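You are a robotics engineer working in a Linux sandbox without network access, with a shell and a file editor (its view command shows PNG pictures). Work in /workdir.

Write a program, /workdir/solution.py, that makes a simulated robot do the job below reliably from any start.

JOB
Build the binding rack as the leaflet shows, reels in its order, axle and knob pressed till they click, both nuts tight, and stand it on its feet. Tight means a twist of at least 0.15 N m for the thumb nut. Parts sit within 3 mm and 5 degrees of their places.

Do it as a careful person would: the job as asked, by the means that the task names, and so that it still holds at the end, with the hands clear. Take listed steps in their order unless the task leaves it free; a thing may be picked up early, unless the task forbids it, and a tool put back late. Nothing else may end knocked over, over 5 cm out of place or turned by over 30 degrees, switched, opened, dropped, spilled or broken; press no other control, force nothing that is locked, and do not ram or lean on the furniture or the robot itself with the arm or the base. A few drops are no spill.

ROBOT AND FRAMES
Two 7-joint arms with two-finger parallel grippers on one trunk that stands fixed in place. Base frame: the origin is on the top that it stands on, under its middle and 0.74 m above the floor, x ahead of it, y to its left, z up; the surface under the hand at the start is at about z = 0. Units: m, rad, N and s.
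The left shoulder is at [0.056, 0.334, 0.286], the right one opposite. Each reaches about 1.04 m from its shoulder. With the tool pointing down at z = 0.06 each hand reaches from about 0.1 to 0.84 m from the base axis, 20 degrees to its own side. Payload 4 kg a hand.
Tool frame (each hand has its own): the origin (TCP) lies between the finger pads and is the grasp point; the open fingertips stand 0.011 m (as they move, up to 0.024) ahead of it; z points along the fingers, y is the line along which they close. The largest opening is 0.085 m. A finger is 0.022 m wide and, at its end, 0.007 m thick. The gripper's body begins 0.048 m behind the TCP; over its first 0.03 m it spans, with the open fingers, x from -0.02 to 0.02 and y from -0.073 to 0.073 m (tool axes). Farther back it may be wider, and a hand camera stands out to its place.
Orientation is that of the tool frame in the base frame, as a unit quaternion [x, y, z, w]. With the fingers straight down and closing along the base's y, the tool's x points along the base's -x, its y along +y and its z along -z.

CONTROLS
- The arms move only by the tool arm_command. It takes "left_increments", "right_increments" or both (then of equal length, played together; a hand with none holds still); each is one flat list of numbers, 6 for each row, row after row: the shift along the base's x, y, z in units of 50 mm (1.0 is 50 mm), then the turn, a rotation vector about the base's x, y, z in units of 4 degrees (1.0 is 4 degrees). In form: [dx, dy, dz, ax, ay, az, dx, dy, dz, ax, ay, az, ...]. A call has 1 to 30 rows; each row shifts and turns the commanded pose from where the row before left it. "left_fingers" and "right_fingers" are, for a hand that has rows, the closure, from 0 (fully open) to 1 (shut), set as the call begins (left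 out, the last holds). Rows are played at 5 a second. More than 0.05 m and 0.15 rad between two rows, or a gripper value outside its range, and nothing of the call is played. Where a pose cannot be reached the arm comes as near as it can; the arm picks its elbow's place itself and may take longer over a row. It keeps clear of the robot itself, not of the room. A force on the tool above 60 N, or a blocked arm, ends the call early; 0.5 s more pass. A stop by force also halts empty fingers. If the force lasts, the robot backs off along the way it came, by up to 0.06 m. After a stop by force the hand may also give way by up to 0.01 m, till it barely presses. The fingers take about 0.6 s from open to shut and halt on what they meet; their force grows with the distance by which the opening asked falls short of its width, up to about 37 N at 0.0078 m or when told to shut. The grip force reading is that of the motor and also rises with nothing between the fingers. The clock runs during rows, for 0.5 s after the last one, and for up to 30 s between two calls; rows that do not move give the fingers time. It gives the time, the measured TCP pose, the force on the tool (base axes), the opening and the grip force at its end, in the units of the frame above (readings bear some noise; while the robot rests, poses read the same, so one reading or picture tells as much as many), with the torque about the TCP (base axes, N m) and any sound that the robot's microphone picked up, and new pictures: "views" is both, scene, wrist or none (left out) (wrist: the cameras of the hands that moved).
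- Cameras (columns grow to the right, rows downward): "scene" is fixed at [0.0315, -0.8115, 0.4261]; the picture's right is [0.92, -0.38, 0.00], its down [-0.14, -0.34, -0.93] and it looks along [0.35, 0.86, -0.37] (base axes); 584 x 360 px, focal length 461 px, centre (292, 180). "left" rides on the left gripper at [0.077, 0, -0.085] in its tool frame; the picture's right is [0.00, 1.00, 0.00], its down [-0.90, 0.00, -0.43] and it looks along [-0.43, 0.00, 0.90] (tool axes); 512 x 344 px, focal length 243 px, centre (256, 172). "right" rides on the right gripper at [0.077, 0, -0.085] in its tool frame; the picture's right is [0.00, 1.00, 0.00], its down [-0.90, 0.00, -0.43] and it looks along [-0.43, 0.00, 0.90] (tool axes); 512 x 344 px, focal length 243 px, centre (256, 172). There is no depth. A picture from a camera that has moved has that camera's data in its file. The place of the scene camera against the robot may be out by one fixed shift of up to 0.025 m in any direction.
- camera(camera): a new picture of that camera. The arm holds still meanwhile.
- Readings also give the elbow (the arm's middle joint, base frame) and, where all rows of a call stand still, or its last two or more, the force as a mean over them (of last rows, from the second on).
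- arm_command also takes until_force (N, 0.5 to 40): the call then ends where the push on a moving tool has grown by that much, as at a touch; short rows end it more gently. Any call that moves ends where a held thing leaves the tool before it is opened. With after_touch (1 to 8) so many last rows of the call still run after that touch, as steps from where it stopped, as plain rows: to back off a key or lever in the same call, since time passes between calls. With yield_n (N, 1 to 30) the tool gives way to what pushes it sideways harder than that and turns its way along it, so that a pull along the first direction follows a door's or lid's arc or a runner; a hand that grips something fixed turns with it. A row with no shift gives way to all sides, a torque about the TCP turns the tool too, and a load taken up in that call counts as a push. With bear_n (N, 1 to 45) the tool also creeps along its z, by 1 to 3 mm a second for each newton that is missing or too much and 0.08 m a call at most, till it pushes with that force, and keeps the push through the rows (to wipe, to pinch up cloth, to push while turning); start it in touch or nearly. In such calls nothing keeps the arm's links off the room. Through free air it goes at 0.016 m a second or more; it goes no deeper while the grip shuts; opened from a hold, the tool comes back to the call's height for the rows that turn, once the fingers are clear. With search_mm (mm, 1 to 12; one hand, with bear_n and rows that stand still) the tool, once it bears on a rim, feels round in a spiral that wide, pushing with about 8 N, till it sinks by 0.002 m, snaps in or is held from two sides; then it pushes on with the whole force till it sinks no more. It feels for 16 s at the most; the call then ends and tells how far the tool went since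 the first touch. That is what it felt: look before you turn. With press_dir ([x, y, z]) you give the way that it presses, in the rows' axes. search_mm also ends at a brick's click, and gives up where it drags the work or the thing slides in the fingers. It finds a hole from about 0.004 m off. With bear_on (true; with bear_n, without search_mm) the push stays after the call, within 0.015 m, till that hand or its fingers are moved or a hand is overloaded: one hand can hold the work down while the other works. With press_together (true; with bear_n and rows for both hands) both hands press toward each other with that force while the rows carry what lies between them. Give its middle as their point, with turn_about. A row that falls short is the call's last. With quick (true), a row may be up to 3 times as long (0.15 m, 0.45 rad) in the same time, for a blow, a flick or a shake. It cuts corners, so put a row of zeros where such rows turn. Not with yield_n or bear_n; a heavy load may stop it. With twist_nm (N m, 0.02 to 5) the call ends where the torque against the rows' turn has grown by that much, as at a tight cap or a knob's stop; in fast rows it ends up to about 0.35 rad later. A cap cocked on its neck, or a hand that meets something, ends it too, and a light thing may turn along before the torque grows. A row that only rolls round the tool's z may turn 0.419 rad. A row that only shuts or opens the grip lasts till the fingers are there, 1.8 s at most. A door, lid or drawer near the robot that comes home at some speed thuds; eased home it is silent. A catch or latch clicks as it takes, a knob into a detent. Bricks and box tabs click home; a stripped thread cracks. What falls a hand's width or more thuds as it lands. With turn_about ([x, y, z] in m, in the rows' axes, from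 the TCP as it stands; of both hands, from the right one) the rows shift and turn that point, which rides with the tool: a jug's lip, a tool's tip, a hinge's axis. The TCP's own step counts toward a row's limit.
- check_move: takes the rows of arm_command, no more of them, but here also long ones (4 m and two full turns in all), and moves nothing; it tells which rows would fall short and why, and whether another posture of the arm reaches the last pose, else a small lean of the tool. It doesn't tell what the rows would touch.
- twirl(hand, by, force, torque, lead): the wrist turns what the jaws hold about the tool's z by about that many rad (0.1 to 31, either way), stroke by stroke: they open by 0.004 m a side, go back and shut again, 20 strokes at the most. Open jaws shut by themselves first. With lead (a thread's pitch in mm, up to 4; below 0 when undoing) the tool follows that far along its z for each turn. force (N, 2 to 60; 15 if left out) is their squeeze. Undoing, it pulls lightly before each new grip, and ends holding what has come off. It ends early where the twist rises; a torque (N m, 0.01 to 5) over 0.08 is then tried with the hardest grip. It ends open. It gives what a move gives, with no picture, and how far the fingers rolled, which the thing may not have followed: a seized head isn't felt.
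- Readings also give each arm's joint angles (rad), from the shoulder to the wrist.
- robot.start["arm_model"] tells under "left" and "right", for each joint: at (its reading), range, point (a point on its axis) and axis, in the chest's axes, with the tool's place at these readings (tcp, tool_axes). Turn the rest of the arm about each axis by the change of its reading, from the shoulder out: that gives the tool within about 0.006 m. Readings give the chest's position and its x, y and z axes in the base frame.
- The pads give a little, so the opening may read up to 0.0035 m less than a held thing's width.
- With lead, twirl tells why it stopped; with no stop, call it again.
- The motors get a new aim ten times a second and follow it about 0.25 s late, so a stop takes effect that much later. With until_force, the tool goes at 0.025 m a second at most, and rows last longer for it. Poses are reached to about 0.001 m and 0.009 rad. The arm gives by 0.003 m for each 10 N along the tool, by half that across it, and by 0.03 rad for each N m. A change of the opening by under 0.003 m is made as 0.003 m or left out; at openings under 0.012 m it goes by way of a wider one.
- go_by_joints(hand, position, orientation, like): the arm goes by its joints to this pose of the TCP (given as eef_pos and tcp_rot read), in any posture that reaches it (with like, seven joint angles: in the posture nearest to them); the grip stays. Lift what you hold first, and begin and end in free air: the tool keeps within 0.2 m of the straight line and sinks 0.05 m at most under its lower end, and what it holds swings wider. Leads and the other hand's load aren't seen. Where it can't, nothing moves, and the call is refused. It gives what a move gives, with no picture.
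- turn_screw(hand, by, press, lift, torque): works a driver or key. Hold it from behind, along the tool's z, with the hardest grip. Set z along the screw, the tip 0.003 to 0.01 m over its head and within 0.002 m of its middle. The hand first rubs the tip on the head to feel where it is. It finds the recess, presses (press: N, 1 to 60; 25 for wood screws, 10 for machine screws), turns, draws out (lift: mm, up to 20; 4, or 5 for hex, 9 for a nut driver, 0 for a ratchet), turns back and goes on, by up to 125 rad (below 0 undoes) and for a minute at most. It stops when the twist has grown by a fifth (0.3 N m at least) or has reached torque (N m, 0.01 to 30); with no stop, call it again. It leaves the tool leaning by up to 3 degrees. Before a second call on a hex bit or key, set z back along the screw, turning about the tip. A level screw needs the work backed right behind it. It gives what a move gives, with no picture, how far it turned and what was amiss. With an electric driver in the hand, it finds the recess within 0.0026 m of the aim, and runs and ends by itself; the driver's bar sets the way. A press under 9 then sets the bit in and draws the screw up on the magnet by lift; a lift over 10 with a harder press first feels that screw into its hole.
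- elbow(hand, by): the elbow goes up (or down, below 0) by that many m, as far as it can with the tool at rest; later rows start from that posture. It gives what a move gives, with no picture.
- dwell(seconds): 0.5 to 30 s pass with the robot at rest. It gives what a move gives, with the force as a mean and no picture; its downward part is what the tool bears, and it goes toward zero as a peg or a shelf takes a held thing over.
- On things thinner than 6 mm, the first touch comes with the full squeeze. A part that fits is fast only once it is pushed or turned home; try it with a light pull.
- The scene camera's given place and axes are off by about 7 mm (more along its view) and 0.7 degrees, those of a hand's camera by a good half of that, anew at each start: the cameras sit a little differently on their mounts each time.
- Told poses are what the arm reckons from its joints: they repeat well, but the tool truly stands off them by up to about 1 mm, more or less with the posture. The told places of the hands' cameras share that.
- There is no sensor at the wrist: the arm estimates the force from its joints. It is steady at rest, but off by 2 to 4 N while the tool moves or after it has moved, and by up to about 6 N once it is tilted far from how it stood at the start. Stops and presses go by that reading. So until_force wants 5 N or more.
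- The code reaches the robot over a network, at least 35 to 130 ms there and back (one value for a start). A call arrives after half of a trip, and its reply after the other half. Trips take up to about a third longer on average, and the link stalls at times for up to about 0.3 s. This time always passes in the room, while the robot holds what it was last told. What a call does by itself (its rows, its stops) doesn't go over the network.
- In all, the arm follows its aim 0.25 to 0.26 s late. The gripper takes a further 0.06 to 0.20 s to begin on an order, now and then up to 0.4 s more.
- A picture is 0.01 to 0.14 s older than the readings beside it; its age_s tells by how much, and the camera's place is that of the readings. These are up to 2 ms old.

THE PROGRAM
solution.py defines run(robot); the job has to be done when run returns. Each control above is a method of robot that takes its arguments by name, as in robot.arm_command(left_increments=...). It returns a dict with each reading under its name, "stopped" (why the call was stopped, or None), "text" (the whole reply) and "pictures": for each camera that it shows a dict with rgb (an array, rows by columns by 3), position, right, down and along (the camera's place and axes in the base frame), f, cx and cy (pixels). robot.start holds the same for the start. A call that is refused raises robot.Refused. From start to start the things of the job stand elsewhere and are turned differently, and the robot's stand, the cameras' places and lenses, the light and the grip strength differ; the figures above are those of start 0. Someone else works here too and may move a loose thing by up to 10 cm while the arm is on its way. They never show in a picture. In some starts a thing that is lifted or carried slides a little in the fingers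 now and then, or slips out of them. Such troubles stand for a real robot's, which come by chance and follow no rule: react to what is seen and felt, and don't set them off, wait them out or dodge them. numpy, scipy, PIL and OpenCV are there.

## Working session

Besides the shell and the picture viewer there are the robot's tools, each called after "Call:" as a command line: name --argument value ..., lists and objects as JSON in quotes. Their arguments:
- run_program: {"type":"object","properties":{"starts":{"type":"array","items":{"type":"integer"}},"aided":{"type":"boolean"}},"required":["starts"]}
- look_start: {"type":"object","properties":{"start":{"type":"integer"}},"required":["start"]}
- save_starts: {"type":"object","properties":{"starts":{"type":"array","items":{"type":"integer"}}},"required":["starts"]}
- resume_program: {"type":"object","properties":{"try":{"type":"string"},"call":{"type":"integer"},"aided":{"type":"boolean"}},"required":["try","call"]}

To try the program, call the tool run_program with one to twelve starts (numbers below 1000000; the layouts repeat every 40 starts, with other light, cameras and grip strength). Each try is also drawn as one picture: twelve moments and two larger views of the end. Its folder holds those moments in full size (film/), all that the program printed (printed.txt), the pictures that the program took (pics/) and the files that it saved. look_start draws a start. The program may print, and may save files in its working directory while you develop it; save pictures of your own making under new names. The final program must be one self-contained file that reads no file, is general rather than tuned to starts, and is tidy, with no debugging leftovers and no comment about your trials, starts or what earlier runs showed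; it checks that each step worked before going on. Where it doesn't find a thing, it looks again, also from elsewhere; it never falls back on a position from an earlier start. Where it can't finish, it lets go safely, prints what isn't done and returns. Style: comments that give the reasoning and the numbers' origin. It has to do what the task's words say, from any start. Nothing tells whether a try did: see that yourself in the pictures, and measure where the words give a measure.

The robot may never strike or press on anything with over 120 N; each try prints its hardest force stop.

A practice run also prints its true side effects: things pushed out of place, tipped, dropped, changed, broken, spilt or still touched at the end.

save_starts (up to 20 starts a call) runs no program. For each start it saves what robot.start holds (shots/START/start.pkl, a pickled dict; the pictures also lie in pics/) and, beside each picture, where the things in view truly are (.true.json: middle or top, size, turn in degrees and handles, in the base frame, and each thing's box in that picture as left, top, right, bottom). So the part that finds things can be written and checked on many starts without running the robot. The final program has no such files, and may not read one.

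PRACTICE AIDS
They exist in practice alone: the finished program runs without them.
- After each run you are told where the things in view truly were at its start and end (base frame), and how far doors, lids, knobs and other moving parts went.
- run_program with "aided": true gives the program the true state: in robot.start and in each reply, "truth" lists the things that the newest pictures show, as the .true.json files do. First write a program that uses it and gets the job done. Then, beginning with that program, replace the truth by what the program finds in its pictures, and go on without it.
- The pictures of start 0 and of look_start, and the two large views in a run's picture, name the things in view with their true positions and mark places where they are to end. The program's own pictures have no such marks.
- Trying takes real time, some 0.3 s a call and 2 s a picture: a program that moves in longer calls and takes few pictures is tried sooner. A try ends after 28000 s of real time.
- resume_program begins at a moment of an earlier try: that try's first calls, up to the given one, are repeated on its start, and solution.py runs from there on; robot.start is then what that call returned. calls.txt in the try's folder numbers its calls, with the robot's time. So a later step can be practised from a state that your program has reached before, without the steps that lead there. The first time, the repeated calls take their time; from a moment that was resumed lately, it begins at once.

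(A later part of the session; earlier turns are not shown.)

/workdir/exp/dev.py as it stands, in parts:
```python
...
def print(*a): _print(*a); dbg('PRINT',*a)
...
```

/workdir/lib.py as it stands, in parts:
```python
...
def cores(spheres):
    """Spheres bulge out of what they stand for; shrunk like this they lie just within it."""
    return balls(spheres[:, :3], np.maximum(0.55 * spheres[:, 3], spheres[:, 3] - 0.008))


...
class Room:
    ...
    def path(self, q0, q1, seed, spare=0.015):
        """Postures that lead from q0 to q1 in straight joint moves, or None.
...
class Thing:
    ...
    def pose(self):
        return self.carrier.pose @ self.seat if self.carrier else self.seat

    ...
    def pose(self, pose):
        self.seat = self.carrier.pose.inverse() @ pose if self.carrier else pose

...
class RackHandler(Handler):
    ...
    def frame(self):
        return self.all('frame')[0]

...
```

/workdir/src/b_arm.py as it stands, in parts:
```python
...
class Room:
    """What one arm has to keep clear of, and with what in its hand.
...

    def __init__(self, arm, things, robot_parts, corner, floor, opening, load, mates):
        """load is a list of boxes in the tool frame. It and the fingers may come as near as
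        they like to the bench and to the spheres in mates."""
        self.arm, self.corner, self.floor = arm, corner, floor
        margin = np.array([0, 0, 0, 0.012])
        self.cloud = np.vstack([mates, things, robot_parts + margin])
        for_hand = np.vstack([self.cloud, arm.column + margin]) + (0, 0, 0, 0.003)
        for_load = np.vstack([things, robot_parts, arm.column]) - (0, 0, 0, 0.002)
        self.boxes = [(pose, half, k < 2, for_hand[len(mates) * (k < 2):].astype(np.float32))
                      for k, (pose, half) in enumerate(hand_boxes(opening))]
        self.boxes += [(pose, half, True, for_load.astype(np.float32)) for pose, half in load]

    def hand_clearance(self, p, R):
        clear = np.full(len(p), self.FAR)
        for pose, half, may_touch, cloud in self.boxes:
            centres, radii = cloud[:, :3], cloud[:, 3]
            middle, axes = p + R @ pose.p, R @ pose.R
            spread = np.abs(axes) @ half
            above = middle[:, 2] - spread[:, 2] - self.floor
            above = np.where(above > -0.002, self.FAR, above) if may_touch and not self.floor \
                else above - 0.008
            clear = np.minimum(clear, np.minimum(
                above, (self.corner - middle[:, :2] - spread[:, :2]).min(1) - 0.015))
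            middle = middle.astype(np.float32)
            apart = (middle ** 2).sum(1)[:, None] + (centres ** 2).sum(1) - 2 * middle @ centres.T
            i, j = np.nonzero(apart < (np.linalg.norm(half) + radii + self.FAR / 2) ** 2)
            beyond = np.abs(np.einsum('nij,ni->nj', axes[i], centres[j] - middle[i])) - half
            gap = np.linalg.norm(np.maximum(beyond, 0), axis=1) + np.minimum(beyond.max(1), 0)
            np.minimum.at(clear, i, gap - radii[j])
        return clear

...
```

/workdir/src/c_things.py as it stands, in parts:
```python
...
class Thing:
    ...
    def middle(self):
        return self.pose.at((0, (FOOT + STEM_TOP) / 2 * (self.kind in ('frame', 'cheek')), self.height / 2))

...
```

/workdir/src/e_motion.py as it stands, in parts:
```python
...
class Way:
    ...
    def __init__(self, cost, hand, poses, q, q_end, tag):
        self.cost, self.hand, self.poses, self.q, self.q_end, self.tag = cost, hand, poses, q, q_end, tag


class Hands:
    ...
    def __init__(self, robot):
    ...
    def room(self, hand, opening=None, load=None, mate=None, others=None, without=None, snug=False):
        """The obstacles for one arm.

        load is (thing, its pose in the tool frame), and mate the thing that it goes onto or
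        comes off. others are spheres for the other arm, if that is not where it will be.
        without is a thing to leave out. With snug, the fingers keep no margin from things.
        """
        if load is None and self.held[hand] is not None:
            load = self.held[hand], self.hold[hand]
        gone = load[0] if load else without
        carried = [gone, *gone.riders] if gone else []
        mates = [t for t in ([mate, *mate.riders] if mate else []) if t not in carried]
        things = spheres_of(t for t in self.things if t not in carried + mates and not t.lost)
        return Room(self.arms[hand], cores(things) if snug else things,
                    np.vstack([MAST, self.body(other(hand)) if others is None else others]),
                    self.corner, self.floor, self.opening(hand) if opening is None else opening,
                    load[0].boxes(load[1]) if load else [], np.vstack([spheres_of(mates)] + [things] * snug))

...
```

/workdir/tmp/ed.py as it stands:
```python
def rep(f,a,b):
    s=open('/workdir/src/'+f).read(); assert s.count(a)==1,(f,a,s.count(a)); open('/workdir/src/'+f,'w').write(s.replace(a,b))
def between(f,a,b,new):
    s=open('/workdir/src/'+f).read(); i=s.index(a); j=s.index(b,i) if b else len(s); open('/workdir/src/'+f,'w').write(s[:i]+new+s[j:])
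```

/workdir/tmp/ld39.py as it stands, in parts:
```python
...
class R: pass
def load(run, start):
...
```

```bash
cd /workdir && sed -n 1,45p src/b_arm.py; cat src/d_view.py; sed -n '1,/^def find_corner/p' src/g_find.py | head -150; grep -n -E "^(BENCH|TURNED|FINGER|OVER_ALL|ONE_WAY|MAST|CAMERA)" -A1 src/*.py | cut -c1-170
```

```text
# ------------------------------------------------------------------- the robot's own body
FULL_OPENING = 0.085
FINGER_HALF = 0.011
CAMERA_AT = np.array([0.077, 0.0, -0.085])
CAMERA_ALONG = unit([-0.43, 0.0, 0.90])


def finger_reach(opening):
    """How far the fingertips stand ahead of the TCP.

    Each finger swings on a 57 mm link; this gives the stated 11 mm open and 24 mm shut.
    """
    return -0.032 + np.sqrt(0.0568 ** 2 - (opening / 2 - 0.0054) ** 2)


def box(x0, x1, y0, y1, z0, z1, pose=None):
    """A box as its middle's pose and half sizes."""
    low, high = np.minimum([x0, y0, z0], [x1, y1, z1]), np.maximum([x0, y0, z0], [x1, y1, z1])
    return (pose or Pose()) @ Pose((low + high) / 2), (high - low) / 2


def box_corners(pose, half):
    return pose.at(np.array(list(itertools.product((-1, 1), repeat=3))) * half)


def hand_boxes(opening):
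    """The hand in the tool frame, measured in the other hand's pictures; fingers first."""
    tip, gap = finger_reach(opening), opening / 2
    wide = 0.064 + 0.13 * opening
    fingers = [box(-FINGER_HALF, FINGER_HALF, s * gap, s * (gap + 0.014), tip - 0.038, tip)
               for s in (-1, 1)]
    knuckles = [box(-0.019, 0.019, s * (gap + 0.002), s * (gap + 0.033), tip - 0.062, tip - 0.038)
                for s in (-1, 1)]
    return fingers + knuckles + [
        box(-0.020, 0.020, -wide, wide, -0.098, tip - 0.062),     # palm and linkage
        box(-0.038, 0.038, -0.038, 0.038, -0.170, -0.098),        # motor housing
        box(-0.053, -0.027, -0.018, 0.018, -0.116, -0.079),       # box opposite the camera
        box(0.035, 0.092, -0.022, 0.022, -0.122, -0.080),         # camera and its strut
        box(0.092, 0.100, -0.022, 0.022, -0.110, -0.090),
        box(0.030, 0.082, -0.047, 0.047, -0.165, -0.133)]         # wrist module


# The camera mast between the arms: its foot, the bracket on it and the pole leaning back.
MAST = np.vstack([
    balls([0.028 * level(a) + z * Z for a in np.arange(8) * np.pi / 4 for z in (0.02, 0.05)], 0.024),
# ------------------------------------------------------------------------------- pictures
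class View:
    """One picture, with the camera's true pose and what hides parts of it.

    mount is this camera's error on its mount (shift and turn in its own axes). It is shared
    between the camera's views, so calibrating it corrects them all.
    """

    def __init__(self, picture, mount, tool, opening, robot_parts):
        self.rgb = picture['rgb']
        self.smooth = cv2.GaussianBlur(self.rgb.astype(np.float32), (0, 0), 0.7)
        axes = np.array([picture['right'], picture['down'], picture['along']]).T
        self.told = Pose(picture['position'], Rotation.from_matrix(axes).as_matrix())
        self.f, self.centre = picture['f'], np.array([picture['cx'], picture['cy']]) - 0.5
        self.mount, self.tool, self.opening, self.robot_parts = mount, tool, opening, robot_parts

    @property
    def camera(self):
        return self.told @ Pose(self.mount[:3], from_rotvec(self.mount[3:]))

    def project(self, points):
        local = self.camera.local(points)
        return self.centre + self.f * local[..., :2] / np.maximum(local[..., 2:], 1e-3)

    def sample(self, points, image=None):
        """Colours at a two-dimensional array of points."""
        return read(self.smooth if image is None else image, self.project(points))

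    def sees(self, points, blockers=None, border=3):
        """Which points are in the picture and not behind the fingers, the robot or blockers."""
        shape, points = np.shape(points)[:-1], np.reshape(points, (-1, 3))
        pixels, eye = self.project(points), self.camera.p
        seen = ((pixels > border) & (pixels < np.array(self.rgb.shape[1::-1]) - 1 - border)).all(1)
        inside = np.flatnonzero(seen)
        start = self.tool.local(eye)
        span = self.tool.local(points[inside]) - start
        span[np.abs(span) < 1e-9] = 1e-9
        for pose, half in hand_boxes(self.opening)[:5]:
            a, b = (pose.p - half - 0.0015 - start) / span, (pose.p + half + 0.0015 - start) / span
            enter, leave = np.minimum(a, b).max(1), np.maximum(a, b).min(1)
            seen[inside[(enter < leave) & (enter < 1) & (leave > 0)]] = False
        spheres = self.robot_parts if blockers is None else np.vstack([self.robot_parts, blockers])
        rays, to_spheres = (points[inside] - eye).astype(np.float32), (spheres[:, :3] - eye).astype(np.float32)
        lengths = np.linalg.norm(rays, axis=1, keepdims=True)
        along = rays / lengths @ to_spheres.T
        limit = np.sqrt(np.maximum((to_spheres ** 2).sum(1) - spheres[:, 3] ** 2, 0)).astype(np.float32)
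        seen[inside[((along > limit) & (along < lengths)).any(1)]] = False
        return seen.reshape(shape)


def read(image, pixels):
    pixels = np.clip(pixels, -1e4, 1e4).astype(np.float32)
    return cv2.remap(image, pixels[..., 0], pixels[..., 1], cv2.INTER_LINEAR, borderMode=cv2.BORDER_REPLICATE)


def plane_grid(xs, ys, z=0.0):
    """Points of a level grid: x along the rows' index, y along the columns'."""
    return np.stack([*np.meshgrid(xs, ys, indexing='ij'), np.full((len(xs), len(ys)), z)], -1)


def hsv(colours):
    """Hue in degrees (red lies at 0, from -60 up), saturation and brightness."""
    colours = np.asarray(colours, np.float32)
    h, s, v = cv2.cvtColor(colours.reshape(-1, 1, 3), cv2.COLOR_RGB2HSV).reshape(-1, 3).T
    return (a.reshape(colours.shape[:-1]) for a in (np.where(h > 315, h - 360, h), s, v))


def find_corner(views):
    """x of the wall ahead and y of the wall on the left (None where not seen).

    Both run along the base's axes, and show as lines where grey bench meets brown panelling.
    """
    cell = 0.005
    xs, ys = np.arange(-0.1, 0.9, cell), np.arange(-0.7, 0.95, cell)
    grid, votes = plane_grid(xs, ys), [np.zeros(len(xs)), np.zeros(len(ys))]
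    for view in views:
        hue, saturation, bright = hsv(view.sample(grid))
        seen = view.sees(grid)
        bench = seen & (saturation < 0.35) & (bright > 30)
        wall = seen & (saturation > 0.55) & (hue > 5) & (hue < 42)
        for axis in (0, 1):
            edge = np.all([np.roll(bench, k, axis) for k in (1, 3, 6)]
                          + [np.roll(wall, -k, axis) for k in (1, 3, 6, 15)], axis=0)
            votes[axis] += edge.sum(1 - axis)
    corner = []
    for values, count, least in zip((xs, ys), votes, (0.6, 0.36)):
        count = np.convolve(count * (values > least) * (values < values[-16]), [1, 1, 1], 'same')
        corner.append(values[count.argmax()] if count.max() > 20 else None)
    return corner


# ---------------------------------------------------------------- finding things by colour
CELL = 0.002


def balanced(view):
    """The picture with the bench's grey set to 100, whatever the light and the colour cast."""
    _, saturation, bright = hsv(view.smooth[:200:4, ::4])
    grey = view.smooth[:200:4, ::4][(saturation < 0.25) & (bright > 50) & (bright < 200)]
    return view.smooth * (100 / np.median(grey, axis=0) if len(grey) > 200 else 0.85).astype(np.float32)


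class Map:
    """A patch of the bench from above, at height z: the median of the views that see it.

    What stands higher shows at another place in each view, and so drops out.
    """

    def __init__(self, views, low, high, z, hiding):
        self.grid = plane_grid(np.arange(low[0], high[0], CELL), np.arange(low[1], high[1], CELL), z)
        size, hiding, layers = self.grid.shape[1::-1], spheres_of(hiding), []
        coarse = cv2.resize(self.grid, (size[0] // 4, size[1] // 4), interpolation=cv2.INTER_AREA)
        for view in views:
            layers.append(view.sample(self.grid, balanced(view)))
            layers[-1][cv2.resize(view.sees(coarse, hiding).astype(np.float32), size) < 0.99] = np.inf
        layers = np.sort(layers, axis=0)
        count = np.isfinite(layers).sum(0, keepdims=True)
        self.seen = count[0, :, :, 0] > 0
        self.rgb = sum(np.take_along_axis(layers, k.clip(0), 0)[0] for k in ((count - 1) // 2, count // 2)) / 2
        self.rgb[~self.seen] = 100
        self.hue, self.saturation, _ = hsv(self.rgb)

    def mean(self, values, stencil):
        """Mean of values under a stencil laid on each cell, and the share of it that is seen."""
        def under(a):
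            return cv2.filter2D(a.astype(np.float32), -1, (stencil / stencil.sum()).astype(np.float32),
                                borderType=cv2.BORDER_CONSTANT)
        share = under(self.seen)
        return under(values * self.seen) / np.maximum(share, 0.01), share

    def match(self, values, inside, outside):
        """How much more of values lies inside a shape than round it; 0 where little is seen."""
        (within, share), (around, _) = self.mean(values, inside), self.mean(values, outside)
        return (within - around) * np.clip(share / 0.8, 0, 1)

    def looks_like(self, thing):
        """How much each cell has the colour of this thing, from 0 to 1."""
        if thing.kind in BOARDS:
            return (self.hue > 15) & (self.hue < 39) & (self.saturation > 0.3) & (self.saturation < 0.75)
        if thing.kind == 'reel':
            return has_colour(self.hue, self.saturation, thing.colour)
        return np.minimum(np.abs(np.log(self.against_bench())).max(2) / 0.35, 1)

    def against_bench(self):
        """Each cell's colour over that of the bench round it, which may lie in shadow."""
        rgb = self.rgb.clip(1, 255)
        return rgb / cv2.medianBlur(rgb.astype(np.uint8), 29)

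    def peaks(self, score, least):
        """Cells of the local best scores, the best first."""
        top, cells = (score == cv2.dilate(score, np.ones((21, 21)))) & (score > least), []
        for cell in sorted(zip(*np.nonzero(top)), key=lambda cell: -score[cell]):
            if all(np.hypot(*np.subtract(cell, better)) > 10 for better in cells):
                cells.append(cell)
        return cells


def ring(inner, outer):
    reach = int(outer / CELL)
    distance = np.hypot(*np.mgrid[-reach:reach + 1, -reach:reach + 1]) * CELL
    return (distance >= inner) & (distance <= outer)


def resting_poses(kind, fallen=False):
    """A thing's attitudes on the bench, over the origin. A fallen one has its own x up."""
    if kind in BOARDS:
        return [lying(0 * Z, yaw) for yaw in np.radians(np.arange(0, 180 if kind == 'holder' else 360, 6))]
    if not fallen:
        return [Pose()]
    radius, height, _ = TURNED[kind]
    # The axle lies on its collar and its tip.
    slope = (COLLAR_R - AXLE_R) / (AXLE_LENGTH - AXLE_STUB) * (kind == 'axle')
    side = Pose((height / 2, 0, radius + slope * height), turn(Y, -np.pi / 2 - slope))
    return [lying(0 * Z, yaw) @ side
            for yaw in np.radians(np.arange(0, 360 if kind in ONE_WAY else 180, 4 if height > 0.05 else 15))]


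def flipped(pose, thing):
    """A turned part's pose with its ends swapped; what is its own x stays."""
    return pose @ Pose(thing.height * Z, turn(X, np.pi))


def find_shapes(bench, model, poses, least):
    """Places where the bench shows a thing's shape and colour: (score, thing), the best first."""
    if model.kind in BOARDS:
        shape = BOARDS[model.kind][0]
    else:
        shape = np.vstack([circle(TURNED[model.kind][0], 16, z * Z)[0] for z in (0, model.height)])
    values, reach = bench.looks_like(model), 75
    best, best_pose = np.zeros(values.shape, np.float32), np.zeros(values.shape, int)
    for k, pose in enumerate(poses):
        corners = np.round(pose.at(shape)[:, 1::-1] / CELL + reach).astype(np.int32)
        inside = np.zeros((2 * reach + 1,) * 2, np.uint8)
        cv2.fillPoly(inside, [corners if model.kind in BOARDS else cv2.convexHull(corners)], 1)
        score = bench.match(values, inside, cv2.dilate(inside, ring(0, 0.016).astype(np.uint8)) - inside)
        best_pose[score > best] = k
        best = np.maximum(best, score)
    return [(best[cell], Thing(model.kind, poses[best_pose[cell]].moved(flat(bench.grid[cell])), model.colour))
            for cell in bench.peaks(best, least)]


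def has_colour(hue, saturation, colour):
    return (np.abs(hue - REEL_HUES[colour]) < {'red': 13, 'yellow': 9}.get(colour, 25)) & (saturation > 0.3)


def find_reels(bench):
    found = []
    for colour in REEL_HUES:
        score = bench.match(has_colour(bench.hue, bench.saturation, colour), ring(0.008, 0.027), ring(0.042, 0.054))
        found += [(score[cell], Thing('reel', lying(flat(bench.grid[cell])), colour))
                  for cell in bench.peaks(score, 0.6)]
    return found


def find_small_parts(bench):
    """Spacers, nuts and the knob: spots that differ from the bench round them.

    Against the bench, brass has at least 1.5 times as much green as blue. A spacer has
    at least 1.14 times as much red as green, and the knob is just dark.
    """
    ratio = bench.against_bench()
    score = bench.match(bench.looks_like(Thing('spacer', Pose())), ring(0, 0.011), ring(0.021, 0.029))
    tints = np.dstack([bench.mean(ratio[..., k], ring(0, 0.010))[0] for k in range(3)])
    found = []
    for cell in bench.peaks(score, 0.6):
        red, green, blue = tints[cell]
        if green > 1.35 * blue or green < 0.75:
            kind = 'nut' if green > 1.35 * blue else 'spacer' if red > 1.075 * green else 'knob'
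            found.append((score[cell], Thing(kind, lying(flat(bench.grid[cell])))))
    return found


def find_leaflet(views, corner):
    """Slide the sheet's border along the wall ahead till it is white inside and darker outside."""
    places = plane_grid(corner[0] - np.arange(0.15, 0.30, 0.006),
                        corner[1] - np.arange(0.2, BENCH_WIDTH - 0.2, 0.006)).reshape(-1, 3)
    points, out = border(SHEET_SHAPE, 0.03)
    score = np.zeros(len(places))
    for view in views:
        white = balanced(view).min(2)
        inside, outside = (view.sample(places[:, None] + SHEET.at(points + k * out), white) for k in (-0.007, 0.007))
src/a_head.py:30:OVER_ALL = TIP_Z + 0.015         # a height that clears everything on the bench
src/a_head.py-31-AXLE_LENGTH, AXLE_STUB, COLLAR_R, COLLAR_H = 0.213, 0.012, 0.009, 0.003
--
src/a_head.py:33:TURNED = {'reel': (0.028, 0.030, 0.006), 'spacer': (0.0115, 0.010, 0.006),
src/a_head.py-34-          'sleeve': (0.009, 0.087, 0.0038), 'nut': (0.013, 0.013, 0.003),
--
src/a_head.py:44:BENCH_DEPTH, BENCH_WIDTH = 0.79, 1.17
src/a_head.py-45-# Where its view from above shows the four reels, from the fixed cheek to the knob.
--
src/b_arm.py:3:FINGER_HALF = 0.011
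src/b_arm.py:4:CAMERA_AT = np.array([0.077, 0.0, -0.085])
src/b_arm.py:5:CAMERA_ALONG = unit([-0.43, 0.0, 0.90])
src/b_arm.py-6-
--
src/b_arm.py:44:MAST = np.vstack([
src/b_arm.py-45-    balls([0.028 * level(a) + z * Z for a in np.arange(8) * np.pi / 4 for z in (0.02, 0.05)], 0.024),
--
src/c_things.py:56:ONE_WAY = ('axle', 'knob')       # the other turned parts go on with either end first
src/c_things.py-57-
```

```bash
cd /workdir && cat > tmp/c436.py <<'E'
sys_path=__import__('sys').path.insert(0,'/workdir/tmp')
from ld39 import *
import time
job,view,nums=load('042_start436',436)
print('corner',job.corner)
for t in job.things: print(t.name,t.pose.p.round(3),round(np.degrees(t.pose.yaw)))
pickle.dump((job.corner,job.things,job.order,job.mounts),open('tmp/j436.pkl','wb'))
for n in nums:
    if 525<n<655:
        v=view(n); c=v.camera; print(n,c.p.round(2),(c.p-c.R[:,2]*c.p[2]/c.R[2,2]).round(2))
E
./py tmp/c436.py
```

```text
corner [0.745 0.64 ]
leaflet [ 0.512 -0.072 -0.001] 0
holder [ 0.503  0.329 -0.   ] -96
cheek [ 0.168  0.556 -0.   ] -14
yellow reel [ 0.414 -0.279  0.   ] 0
red reel [ 0.211 -0.162  0.   ] 0
teal reel [ 0.399 -0.19   0.   ] 0
frame [ 0.294  0.103 -0.   ] -177
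purple reel [ 0.214 -0.259  0.   ] 0
axle [0.513 0.428 0.004] -96
sleeve [0.507 0.376 0.016] -96
sleeve [0.502 0.326 0.016] -96
sleeve [0.497 0.276 0.016] -96
sleeve [0.492 0.226 0.016] -96
spacer [ 0.245 -0.088 -0.   ] 0
spacer [ 0.44  -0.066 -0.   ] 0
spacer [ 0.458  0.041 -0.   ] 0
spacer [0.408 0.211 0.   ] 0
spacer [ 0.469 -0.204 -0.   ] 0
nut [ 0.192  0.355 -0.   ] 0
nut [0.129 0.261 0.   ] 0
knob [0.141 0.062 0.   ] 0
529 [0.37 0.34 0.33] [0.21 0.35 0.  ]
532 [0.3  0.47 0.33] [0.21 0.34 0.  ]
535 [0.29 0.22 0.33] [0.21 0.36 0.  ]
540 [0.39 0.32 0.19] [0.3  0.17 0.  ]
543 [0.26 0.31 0.3 ] [0.33 0.18 0.  ]
546 [0.52 0.19 0.25] [0.29 0.2  0.  ]
549 [0.49 0.19 0.19] [0.32 0.19 0.  ]
553 [0.42 0.32 0.19] [0.33 0.17 0.  ]
557 [0.44 0.02 0.25] [ 0.33  0.22 -0.  ]
562 [0.3  0.32 0.3 ] [0.3  0.18 0.  ]
566 [0.43 0.19 0.3 ] [0.28 0.19 0.  ]
571 [0.12 0.09 0.25] [0.32 0.2  0.  ]
575 [0.22 0.13 0.47] [0.22 0.36 0.  ]
578 [0.41 0.24 0.47] [0.21 0.35 0.  ]
581 [0.41 0.45 0.47] [0.21 0.34 0.  ]
584 [0.43 0.13 0.37] [0.26 0.14 0.  ]
587 [0.37 0.02 0.37] [0.28 0.18 0.  ]
591 [0.24 0.03 0.37] [0.33 0.18 0.  ]
594 [0.26 0.02 0.37] [0.35 0.17 0.  ]
597 [0.38 0.02 0.37] [0.3  0.17 0.  ]
600 [0.45 0.13 0.37] [0.27 0.13 0.  ]
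603 [0.44 0.18 0.3 ] [0.3  0.18 0.  ]
607 [0.32 0.31 0.3 ] [0.32 0.17 0.  ]
611 [0.41 0.   0.25] [0.3 0.2 0. ]
618 [ 0.42 -0.1   0.42] [0.42 0.1  0.  ]
621 [ 0.38 -0.15  0.42] [ 0.18 -0.15  0.  ]
624 [ 0.3  -0.25  0.42] [ 0.3  -0.44  0.  ]
627 [ 0.34 -0.39  0.42] [ 0.48 -0.26  0.  ]
631 [0.33 0.2  0.42] [ 0.33 -0.    0.  ]
634 [0.33 0.22 0.42] [0.13 0.22 0.  ]
638 [0.48 0.16 0.42] [0.48 0.36 0.  ]
641 [0.34 0.36 0.42] [0.2 0.5 0. ]
644 [0.53 0.26 0.23] [0.48 0.35 0.  ]
647 [0.58 0.33 0.23] [ 0.47  0.34 -0.  ]
650 [0.54 0.42 0.23] [0.48 0.32 0.  ]
```

```bash
cd /workdir && ls exp; cat exp/dev.py; python3 -c "
import json
d=json.load(open('shots/436/pics/000_scene.true.json'))
print(type(d)); 
for t in (d if isinstance(d,list) else d.get('things',d)): 
    s=str(t)
    if 'reel' not in s and 'sleeve' not in s and 'spacer' not in s: print(s[:200])
"; sed -n '/^def refit/,$p' src/f_fit.py; grep -n -A6 "^def least_share" src/*.py
```

```text
base.py
cal.py
dev.py
drop.py
e1.py
e2.py
e20.py
e21.py
e22.py
e3.py
e30.py
e4.py
e5.py
e6.py
k27.py
k50.py
kin.py
nut.py
slip.py
slipC.py
w39.py
x.py
x1.py


# ---- development harness
import pickle as _pk, time as _tm
np.set_printoptions(precision=4, suppress=True, linewidth=170)
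_LOG=open('dev.txt','w'); _NV=[0]; _N=[0]; _T0=_tm.time()
_print=print
def dbg(*a): _print(*a,file=_LOG,flush=True)
_call=Hands.call
def _call2(self,control,**k):
    _N[0]+=1
    try: st=_call(self,control,**k)
    except Exception as e: dbg(_N[0],'REFUSED',control,e); raise
    h=k.get('hand') or ('left' if 'left_increments' in k else 'right'); o=self.reading
    ex=[l[:150] for l in o['text'].split('\n') if not l.startswith(('left_','right_','chest','t:','left joints','right joints'))]
    n=len(k.get(h+'_increments',[]))//6
    ex=[e for e in ex if e]
    if n==1 and len(k)==1 and not ex: return st
    dbg(' ',_N[0],'t%.0f'%o['t'],'r%.0f'%(_tm.time()-_T0),control[:5],h[0],n or '',{a:(round(b,2) if isinstance(b,float) else b) for a,b in k.items() if a not in('hand','position','orientation','like') and 'incr' not in a} or '',np.array(o[h+'_eef_pos']),'F',np.array(o[h+'_ft_force']),'w',o[h+'_gripper_width'],('dq %.2f'%np.abs(np.array(k['like'])-self.joints(h)).max()) if 'like' in k else '',ex or '')
    return st
Hands.call=_call2
_K={'frame':'rack frame','spacer':'spacer ring','reel':'binding reel','sleeve':'rail sleeve','cheek':'end cheek','axle':'reel axle','nut':'thumb nut','knob':'axle knob','holder':'rail holder'}
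def _mid(t): return t.pose.at((0,-0.033,0.1075)) if t.kind=='frame' else t.middle
_vinit=View.__init__
def _vinit2(self,picture,mount,tool,opening,parts):
    _vinit(self,picture,mount,tool,opening,parts)
    import sys; f=sys._getframe(1); st=[]
    while f and len(st)<5: st.append(f.f_code.co_name); f=f.f_back
    hand=sys._getframe(1).f_locals.get('hand'); H=sys._getframe(1).f_locals.get('self')
    things=[(t.kind,t.name,t.pose.p,t.pose.R,t.lost) for t in getattr(H,'things',[])]
    self.n=_N[0]
    for tr in (getattr(getattr(H,'robot',None),'_truth',None) or []) if things else []:
        c=[t for t in H.things if _K.get(t.kind)==tr['name'] and t.kind!='holder']
        if c:
            e,t=min(((_mid(t)-tr['centre'],t) for t in c),key=lambda x:np.linalg.norm(x[0]))
            if np.linalg.norm(e)>(0.004 if t in H.held.values() else 0.008): dbg('    OFF v%d'%_N[0],tr['name'],tr['centre'],'tilt',tr['tilt'],'nearest',t.name,(e*1000).round(0),'held' if t in H.held.values() else '','lost' if any(t.lost for t in c) else '')
    _VIEWS=open('views_%02d.pkl'%(_NV[0]//50),'ab'); _NV[0]+=1
    _pk.dump(dict(n=_N[0],hand=hand,corner=getattr(H,'corner',None),carriers=[t.carrier and H.things.index(t.carrier) for t in getattr(H,'things',[])],stack=st,picture=picture,mount=mount.copy(),p=tool.p,R=tool.R,opening=opening,parts=parts,things=things,truth=getattr(getattr(H,'robot',None),'_truth',None)),_VIEWS); _VIEWS.close()
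View.__init__=_vinit2
class _Robot:
    def __init__(s,r): s._r=r; s._truth=r.start.get('truth')
    def __getattr__(s,a): return getattr(s._r,a)
    def camera(s,**k):
        _N[0]+=1; o=s._r.camera(**k); s._truth=o.get('truth'); return o
    def check_move(s,**k):
        _N[0]+=1; return s._r.check_move(**k)
def _true(H,thing):
    K={'frame':'rack frame','spacer':'spacer ring','reel':'binding reel','sleeve':'rail sleeve','cheek':'end cheek','axle':'reel axle','nut':'thumb nut','knob':'axle knob','holder':'rail holder'}
    m=_mid(thing)
    c=[t for t in getattr(H.robot,'_truth',None) or [] if t['name']==K[thing.kind]]
    if not c: return ''
    t=min(c,key=lambda t:np.linalg.norm(t['centre']-m))
    return 'est-true %s tilt %s'%(((m-t['centre'])*1000).round(1),t.get('tilt'))+(' dyaw %.1f'%np.degrees(wrap(thing.pose.yaw-np.radians(t['yaw']))) if thing.kind in BOARDS else '')
_last=[]
_fit=fit
def fit(*a,**k):
    _last.append(_fit(*a,**k)); return _last[-1]
def _wrap(name,get):
    f=getattr(Lookout,name)
    def g(self,view,x,*a,**k):
        t=get(self,x); p=t.pose; _last.clear(); r='LOST'
        try: r=f(self,view,x,*a,**k); return r
        finally: dbg('   ',name,'v%s'%([v.n for v in view] if isinstance(view,list) else view.n),t.name,r,' '.join('%d/%.2f'%l[0] for l in _last),'moved',((t.middle-(p@t.pose.inverse()).at(t.middle))*1000).round(1),'turn',np.degrees(to_rotvec(t.pose.R@p.R.T)).round(1),_true(self,t))
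    setattr(Lookout,name,g)
_wrap('measure',lambda s,x:x); _wrap('measure_hold',lambda s,x:s.held[x])
def _trace(cls,name,before=None,after=None):
    f=getattr(cls,name)
    def g(self,*a,**k):
        if before: dbg('==',name,*before(self,*a,**k))
        c=_tm.process_time(); r=f(self,*a,**k)
        if after: dbg('   ',name,'->',*after(self,r,*a,**k),'cpu %.0f'%(_tm.process_time()-c))
        return r
    setattr(cls,name,g)
_trace(Handler,'take',lambda s,t,w:(t.name,t.pose.p,w.hand,'lean %.0f'%np.degrees(w.tag.lean),'side %.0f'%np.degrees(heading(w.poses[-1].R[:,0])),'cost %.2f'%w.cost))
_trace(Handler,'feel_in',lambda s,h,top:('SHORT',s.held[h].name,s.held[h].pose.p,top),lambda s,r,h,top:(r,s.held[h].pose.p))
_trace(Handler,'lower',None,lambda s,r,h,pl:(s.held[h].name,'off seat',((s.held[h].pose.p-pl.pose.p)*1000).round(1)))
_trace(Job,'put_down',lambda s,h:(h,s.held[h].name))
_trace(Lookout,'find',lambda s,t,pl=():(t.name,t.pose.p,len(pl)),lambda s,r,t,pl=():(t.middle,'tilt %.0f'%np.degrees(np.arccos(np.clip(t.pose.R[2,2],-1,1))),'ASKEW' if t.askew else '',t.carrier and t.carrier.name,_true(s,t)))
_SEARCH=open('searches.pkl','wb'); _sight=Search.sightings
def _sight2(s,places,hints=()):
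    T=s.known+[s.thing]+s.thing.riders; c=_tm.process_time()
    _pk.dump(dict(views=[v.n for v in s.views],low=s.low,high=s.high,things=[(t.kind,t.colour,t.pose.p,t.pose.R,T.index(t.carrier) if t.carrier in T else None) for t in T],k=len(s.known),places=[(c_ and T.index(c_),p.p,p.R) for c_,p in places if c_ is None or c_ in T]),_SEARCH); _SEARCH.flush()
    r=_sight(s,places,hints)
    dbg('    sightings v%d'%s.views[0].n,len(s.views),'size %.2f'%(s.high-s.low).max(),' | '.join('%.2f %s t%.0f%s%s'%(x.score,x.middle.round(3),np.degrees(np.arccos(np.clip(x.seat.R[2,2],-1,1))),' A'*bool(x.askew),' seat'*bool(x.carrier)) for x in r[:4]),'cpu %.0f'%(_tm.process_time()-c))
    return r
Search.sightings=_sight2
_trace(Job,'rescue',lambda s,t:(t.name,t.middle,t.rescues),lambda s,r,t:(r,))
_trace(Handler,'bring',lambda s,h,pl:(h,s.held[h].name,pl.carrier and pl.carrier.name,pl.pose.p,pl.pose.R[:,2].round(1)))
_trace(RackHandler,'reach_round',lambda s,w:(w.hand,'lean %.0f'%np.degrees(w.tag.lean),w.tag.pose.p,'cost %.2f'%w.cost,'route',len(w.poses),'frame',s.frame.pose.p,'yaw %.0f'%np.degrees(s.frame.pose.yaw)))
_trace(Job,'make_room',lambda s,w,th:([t.name for t in th],),lambda s,r,w,th:())
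_trace(RackHandler,'wrench',None,lambda s,r,h,n,*a:(r,'turns %.2f'%(n.turned/2/np.pi)))
_trace(RackHandler,'screw_plans',None,lambda s,r,n:([(round(c,2),h.hand,t[0].tag) for c,h,t in r[:4]],))
def print(*a): _print(*a); dbg('PRINT',*a)
import io as _io, base64 as _b64, zlib as _zl, types as _ty, traceback as _tb
class _P(_pk.Pickler):
    def persistent_id(s,o):
        if isinstance(o,Pose):
            for k,(_,seat) in enumerate(STEPS):
                if o is seat: return 'STEP%d'%k
        if isinstance(o,(type,_ty.FunctionType)) and globals().get(o.__name__) is o and o.__module__==Pose.__module__: return o.__name__
class _U(_pk.Unpickler):
    def persistent_load(s,n): return STEPS[int(n[4:])][1] if n.startswith('STEP') else globals()[n]
def ckpt(job,label='',**extra):
    d={k:v for k,v in job.__dict__.items() if k not in('robot',)}
    d['reading']={k:v for k,v in job.reading.items() if k not in('pictures','truth')}
    with open('ck_%d.pkl'%_N[0],'wb') as f: _P(f).dump((d,extra))
    dbg('## ckpt',_N[0],label)
def _ck(cls,name):
    if not hasattr(cls,name): return
    f=getattr(cls,name)
    def g(self,*a,**k):
        ckpt(self,name+' %d'%self.done); return f(self,*a,**k)
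    setattr(cls,name,g)
for _n in ('step','lower','tighten','stand_up','press_home','find_lost_'): _ck(Job,_n)
_STATE=None
def experiment(job,extra): job.build()
_run=run
def run(robot):
    _pk.dump({k:v for k,v in robot.start.items() if k!='pictures'},open('start.pkl','wb'))
    try:
        if _STATE:
            d,extra=_U(_io.BytesIO(_zl.decompress(_b64.b64decode(_STATE[1])))).load(); _N[0]=_STATE[0]
            job=Job.__new__(Job); job.__dict__.update(d); job.robot=_Robot(robot)
            if not hasattr(job,'done'):
                job.done=len(job.frame.riders); job.fast=set(job.frame.riders[:1]); job.way_out=dict.fromkeys(HANDS)
                for k,r in enumerate(job.frame.riders): r.seat=STEPS[k][1]
            for t in job.things: t.__dict__.setdefault('turned',0.0); t.__dict__.setdefault('askew',False); t.__dict__.setdefault('mishaps',0); t.__dict__.setdefault('rescues',0)
            job.__dict__.setdefault('cleared',set()); job.__dict__.setdefault('mishaps',0)
            if isinstance(job.heard,list): job.heard=collections.Counter(snap=sum(t.kind in ONE_WAY for t in job.fast)); job.tight=job.fast
            experiment(job,extra)
        else: _run(_Robot(robot))
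    except Exception: dbg(_tb.format_exc(limit=-3)); print('EXC',_tb.format_exc().splitlines()[-1])
    finally: dbg('real %.0f s, cpu %.0f s'%(_tm.time()-_T0,_tm.process_time()))
<class 'dict'>
{'name': 'rack frame', 'centre': [0.292, 0.136, 0.107], 'size': [0.144, 0.118, 0.215], 'yaw': -177.0, 'tilt': 0, 'foot_top_z': [0.0, 0.215], 'box': [258, 142, 292, 212]}
{'name': 'end cheek', 'centre': [0.16, 0.524, 0.007], 'size': [0.144, 0.118, 0.014], 'yaw': -14.0, 'tilt': 0, 'foot_top_z': [0.0, 0.014], 'box': [212, 167, 223, 180]}
{'name': 'rail holder', 'centre': [0.503, 0.328, 0.02], 'size': [0.255, 0.06, 0.04], 'yaw': -96.0, 'tilt': 0, 'foot_top_z': [0.0, 0.04], 'box': [295, 166, 328, 192]}
def refit(views, thing, scene, guesses=None, tool=None):
    """Correct one thing's pose, if most of its outline is found; None if too little is in view.

    guesses are (pose to set out from, play, share of the outline that it needs, by how much
    it has to beat those before it). A wide search can latch onto a neighbour's edge and a
    narrow one fall short, so each guess gets several.
    """
    before = best = thing.pose
    best_share = most = 0
    # Steel that lies on the bench mirrors it, so that one of its sides hardly shows.
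    usual = before, ON_BENCH, least_share(thing) - 0.15 * (thing.kind == 'axle' and thing.fallen), 0.07
    for (pose, play, least, lead), reaches in itertools.product(
            guesses or [usual], ((3, 2, 2), (6, 4, 3, 2), (10, 6, 4, 3, 2))):
        thing.pose = pose
        count, share = fit(views, [thing], scene, play, tool, reaches)[0]
        most = max(most, count)
        if count >= 8 and share > max(least, best_share + lead):
            best, best_share = thing.pose, share
    thing.pose = best
    return best is not before if most >= 8 else None


src/f_fit.py:108:def least_share(thing):
src/f_fit.py-109-    """How much of a thing's outline has to be found. On a crowded frame, parts shade each other's edges."""
src/f_fit.py-110-    return 0.45 if len(thing.riders) > 5 else 0.55
src/f_fit.py-111-
src/f_fit.py-112-
src/f_fit.py-113-def refit(views, thing, scene, guesses=None, tool=None):
src/f_fit.py-114-    """Correct one thing's pose, if most of its outline is found; None if too little is in view.
```

```bash
cd /workdir && cat > tmp/z.py <<'E'
import cv2,numpy as np
a=cv2.imread('runs/042_start436/pics/1171_left.png')[220:330,0:140]
b=cv2.imread('runs/042_start436/pics/978_left.png')[270:344,180:274]
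c=cv2.imread('runs/042_start436/pics/684_right.png')[110:184,0:94]
cv2.imwrite('tmp/a.png',(np.hstack([cv2.resize(x,(480,380),interpolation=cv2.INTER_CUBIC) for x in (a,b,c)])*1.6).clip(0,255))
E
./py tmp/z.py
```

```text
[ WARN:0@0.038] global loadsave.cpp:1063 imwrite_ Unsupported depth image for selected encoder is fallbacked to CV_8U.
```

View /workdir/tmp/a.png

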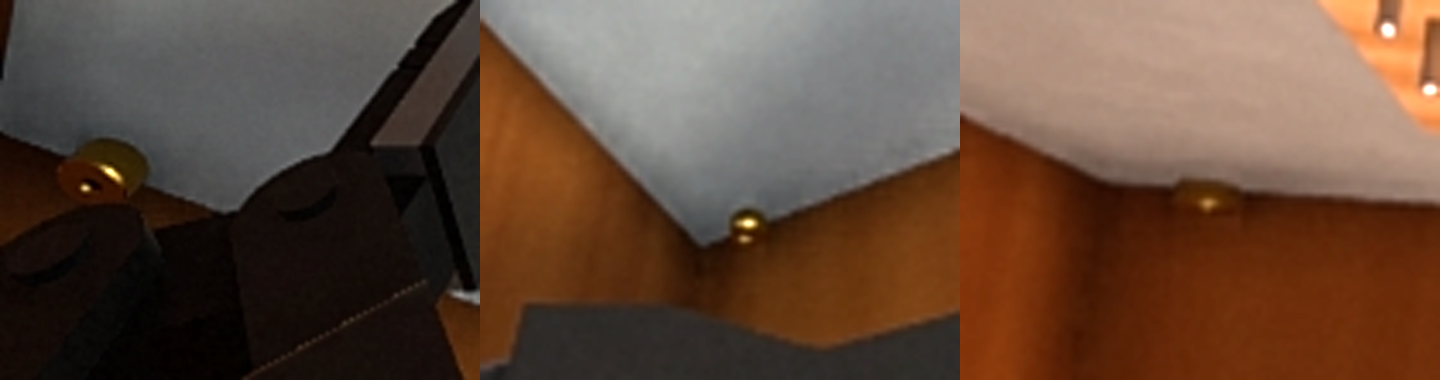

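```bash
cd /workdir && diff -rq src src_old8; cat > tmp/p50.py <<'E'
import sys; sys.path.insert(0,'/workdir/tmp')
from ed import *
rep('src/b_arm.py','''    def __init__(self, arm, things, robot_parts, corner, floor, opening, load, mates):
        """load is a list of boxes in the tool frame. It and the fingers may come as near as
        they like to the bench and to the spheres in mates."""
        self.arm, self.corner, self.floor = arm, corner, floor
''','''    def __init__(self, arm, things, robot_parts, corner, farthest, floor, opening, load, mates):
        """load is a list of boxes in the tool frame. It and the fingers may come as near as
        they like to the bench and to the spheres in mates. farthest is how far the hand may
        go toward the walls' corner."""
        self.arm, self.corner, self.farthest, self.floor = arm, corner, farthest, floor
''')
rep('src/b_arm.py','''            clear = np.minimum(clear, np.minimum(
                above, (self.corner - middle[:, :2] - spread[:, :2]).min(1) - 0.015))
''','''            clear = np.minimum(clear, np.minimum(above, (self.farthest - middle[:, :2] - spread[:, :2]).min(1)))
''')
rep('src/e_motion.py','''        without is a thing to leave out. With snug, the fingers keep no margin from things.
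''','''        without is a thing to leave out. With snug, the fingers keep no margin from things,
        and the hand goes nearly as far toward the walls as the bench or the mate does.
''')
rep('src/e_motion.py','''        return Room(self.arms[hand], cores(things) if snug else things,''','''        farthest = self.corner - 0.015
        if snug:
            farthest = np.maximum(self.corner, extent(mate)) - 0.003
        return Room(self.arms[hand], cores(things) if snug else things,''')
rep('src/e_motion.py','''                    self.corner, self.floor, self.opening''','''                    self.corner, farthest, self.floor, self.opening''')
E
./py tmp/p50.py; sed -n '56,195p' src/c_things.py
```

```text
ONE_WAY = ('axle', 'knob')       # the other turned parts go on with either end first


@functools.cache
def own_balls(kind):
    """Spheres that fill a thing, in its own frame."""
    if kind == 'leaflet':
        # The sheet rises from its foot along x; its stand fills the room behind it.
        sheet = [SHEET.at((x, y, -0.010)) for y in np.linspace(0.008, LEAFLET_H - 0.008, 14)
                 for x in np.linspace(-1, 1, 19) * (LEAFLET_W / 2 - 0.01)]
        stand = [(x, y, z) for y in (-0.195, 0.195) for z in np.arange(0.015, 0.24, 0.028)
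                 for x in np.arange(0.04 + z / np.tan(LEAFLET_SLOPE), 0.21, 0.028)]
        return balls(sheet + stand, 0.018)
    if kind == 'holder':
        (x, y), pegs = HOLDER_HALF, [(x, 0, z) for x in PEG_XS for z in np.arange(0.02, PEG_TOP, 0.006)]
        return np.vstack([slab_balls(-x, x, -y, y, HOLDER_H), balls(pegs, 0.004)])
    if kind in BOARDS:
        rods = [balls(line(rod + BOARD * Z, rod + (TIP_Z - 0.002) * Z, 0.006), ROD_R + 0.0005)
                for rod in RODS if kind == 'frame']
        return np.vstack([slab_balls(-BAR_HALF, BAR_HALF, FOOT, BAR_TOP, BOARD),
                          slab_balls(-STEM_HALF, STEM_HALF, BAR_TOP - 0.01, STEM_TOP, BOARD)] + rods)
    radius, height, _ = TURNED[kind]
    if height > 3 * radius:
        return balls(line(0.6 * radius * Z, (height - 0.6 * radius) * Z, radius), 1.08 * radius)
    r = min(height / 2, 0.008)
    return np.vstack([balls(circle(radius - r, int(4 * radius / r), z * Z)[0], r + 0.001)
                      for z in np.unique([r, height / 2, height - r])]
                     + [balls(height / 2 * Z, min(radius, height / 2))])


class Thing:
    """A part, the holder or the leaflet. Its origin is on its underside, with z up.

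    A thing that sits on another one rides with it: its seat is then its pose on that carrier.
    """

    def __init__(self, kind, pose, colour=None):
        self.kind, self.colour = kind, colour
        self.name = f'{colour} {kind}' if colour else kind
        self.carrier, self.seat, self.riders = None, pose, []
        self.lost = False            # it is not where the pose says
        self.askew = False           # it leans on something, or lies on top of it
        self.mishaps = 0             # how much has gone wrong since it was last taken
        self.rescues = 0             # how often it was reached for in an awkward spot
        self.turned = 0.0            # how far a nut has been screwed on
        self.gripped = None          # the fingers' opening when they took it

    @property
    def pose(self):
        return self.carrier.pose @ self.seat if self.carrier else self.seat

    @pose.setter
    def pose(self, pose):
        self.seat = self.carrier.pose.inverse() @ pose if self.carrier else pose

    def put_on(self, carrier, seat):
        """Make it a rider of a carrier, or (None) a loose thing again."""
        if self.carrier:
            self.carrier.riders.remove(self)
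        if carrier:
            carrier.riders.append(self)
        self.carrier, self.seat = carrier, seat

    @property
    def height(self):
        return {**BOARDS, **TURNED, 'leaflet': (0, 0)}[self.kind][1]

    @property
    def middle(self):
        return self.pose.at((0, (FOOT + STEM_TOP) / 2 * (self.kind in ('frame', 'cheek')), self.height / 2))

    @property
    def fallen(self):
        return abs(self.pose.R[2, 2]) < 0.5

    def balls(self):
        own = own_balls(self.kind)
        return balls(self.pose.at(own[:, :3]), own[:, 3])

    def boxes(self, pose):
        """Boxes round it and its riders, for it standing at this pose."""
        if self.kind in BOARDS:
            top = TIP_Z if self.kind == 'frame' else BOARD
            own = [box(-BAR_HALF, BAR_HALF, FOOT, BAR_TOP, 0, BOARD, pose),
                   box(-STEM_HALF, STEM_HALF, BAR_TOP, STEM_TOP, 0, BOARD, pose)]
            own += [box(x - ROD_R, x + ROD_R, y - ROD_R, y + ROD_R, 0, top, pose) for x, y, _ in RODS]
        else:
            # Two crossed boxes hug a round part better than one.
            r = TURNED[self.kind][0]
            own = [box(-r, r, -0.7 * r, 0.7 * r, 0, self.height, pose),
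                   box(-0.7 * r, 0.7 * r, -r, r, 0, self.height, pose)]
        return own + [b for rider in self.riders for b in rider.boxes(pose @ rider.seat)]

    def outline(self, eye):
        """The edges that show from eye: points, tangents and directions out of the thing."""
        pose = self.pose
        eye = pose.local(eye)
        if self.kind == 'leaflet':
            points, out = border(SHEET_SHAPE, 0.01)
            points, tangents, out = SHEET.at(points), np.cross(Z, out) @ SHEET.R.T, out @ SHEET.R.T
        elif self.kind in BOARDS:
            # A board's sides lie in shade or in light, so only its top face has sure edges.
            points, out = border(BOARDS[self.kind][0], 0.005)
            for middle, radius in HOLES[self.kind] * (not self.riders and not self.carrier):
                rim, normals = circle(radius, 10, middle)
                points, out = np.vstack([points, rim]), np.vstack([out, -normals])
            points = points + self.height * Z * (eye[2] > 0)
            tangents = np.cross(Z, out)
        else:
            pieces = AXLE_PIECES if self.kind == 'axle' else [
                (TURNED[self.kind][0], 0, self.height, ROUNDINGS.get(self.kind, (0, 0)))]
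            points, tangents, out = map(np.vstack, zip(*(cylinder_outline(eye, *p) for p in pieces)))
            if self.kind == 'reel':
                # The tape is wound narrower than the flanges, so only their rims count.
                rims = tangents[:, 2] == 0
                points, tangents, out = points[rims], tangents[rims], out[rims]
            if self.kind == 'axle' and not self.fallen:
                # The shaft hides the far part of the collar. Its own sides, steel against
                # grey, are too vague to outvote the collar, so only their ends count.
                behind = (points @ flat(eye) < 0) & (np.abs(points @ level(heading(eye) + np.pi / 2)) < 0.007)
                up = points[:, 2] - AXLE_STUB - COLLAR_H
                keep = np.where(up > 0, (up < 0.03) | (points[:, 2] > AXLE_LENGTH - 0.015), ~behind)
                points, tangents, out = points[keep], tangents[keep], out[keep]
        return pose.at(points), tangents @ pose.R.T, out @ pose.R.T


def spheres_of(things):
    return np.vstack([thing.balls() for thing in things] + [np.zeros((0, 4))])


@contextlib.contextmanager
def supposing(thing, pose):
    """Think of a thing as being somewhere else for a moment."""
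    seat, thing.pose = thing.seat, pose
    try:
        yield
    finally:
        thing.seat = seat

Traceback (most recent call last):
  File "/workdir/tmp/p50.py", line 3, in <module>
    rep('src/b_arm.py','''    def __init__(self, arm, things, robot_parts, corner, floor, opening, load, mates):
    ~~~^^^^^^^^^^^^^^^^^^^^^^^^^^^^^^^^^^^^^^^^^^^^^^^^^^^^^^^^^^^^^^^^^^^^^^^^^^^^^^^^^^^^^^^^^^^^^^^^^^^^^^^^^
  File "/workdir/tmp/ed.py", line 2, in rep
    s=open('/workdir/src/'+f).read(); assert s.count(a)==1,(f,a,s.count(a)); open('/workdir/src/'+f,'w').write(s.replace(a,b))
      ~~~~^^^^^^^^^^^^^^^^^^^
FileNotFoundError: [Errno 2] No such file or directory: '/workdir/src/src/b_arm.py'
```

```bash
cd /workdir && cat > tmp/p50.py <<'E'
import sys; sys.path.insert(0,'/workdir/tmp')
from ed import *
rep('b_arm.py','''    def __init__(self, arm, things, robot_parts, corner, floor, opening, load, mates):
        """load is a list of boxes in the tool frame. It and the fingers may come as near as
        they like to the bench and to the spheres in mates."""
        self.arm, self.corner, self.floor = arm, corner, floor
''','''    def __init__(self, arm, things, robot_parts, corner, floor, opening, load, mates):
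        """load is a list of boxes in the tool frame. It and the fingers may come as near as
        they like to the bench and to the spheres in mates."""
        self.arm, self.corner, self.floor = arm, corner, floor
        # The hand keeps 15 mm off the walls, unless a mate lies that close and so shows that there is room.
        self.farthest = np.vstack([corner - 0.015, mates[:, :2] + mates[:, 3:] - 0.004]).max(0)
''')
rep('b_arm.py','''            clear = np.minimum(clear, np.minimum(
                above, (self.corner - middle[:, :2] - spread[:, :2]).min(1) - 0.015))
''','''            clear = np.minimum(clear, np.minimum(above, (self.farthest - middle[:, :2] - spread[:, :2]).min(1)))
''')
E
sed -n '/def room/,/def ways/p' src/e_motion.py | tail -9; grep -n "Room(" src/*.py
```

```text
        carried = [gone, *gone.riders] if gone else []
        mates = [t for t in ([mate, *mate.riders] if mate else []) if t not in carried]
        things = spheres_of(t for t in self.things if t not in carried + mates and not t.lost)
        return Room(self.arms[hand], cores(things) if snug else things,
                    np.vstack([MAST, self.body(other(hand)) if others is None else others]),
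                    self.corner, self.floor, self.opening(hand) if opening is None else opening,
                    load[0].boxes(load[1]) if load else [], np.vstack([spheres_of(mates)] + [things] * snug))

    def ways(self, hand, options, **room):
src/a_head.py:58:class NoRoom(Trouble):
src/e_motion.py:181:        return Room(self.arms[hand], cores(things) if snug else things,
src/k_job.py:197:        raise NoRoom(things)
```

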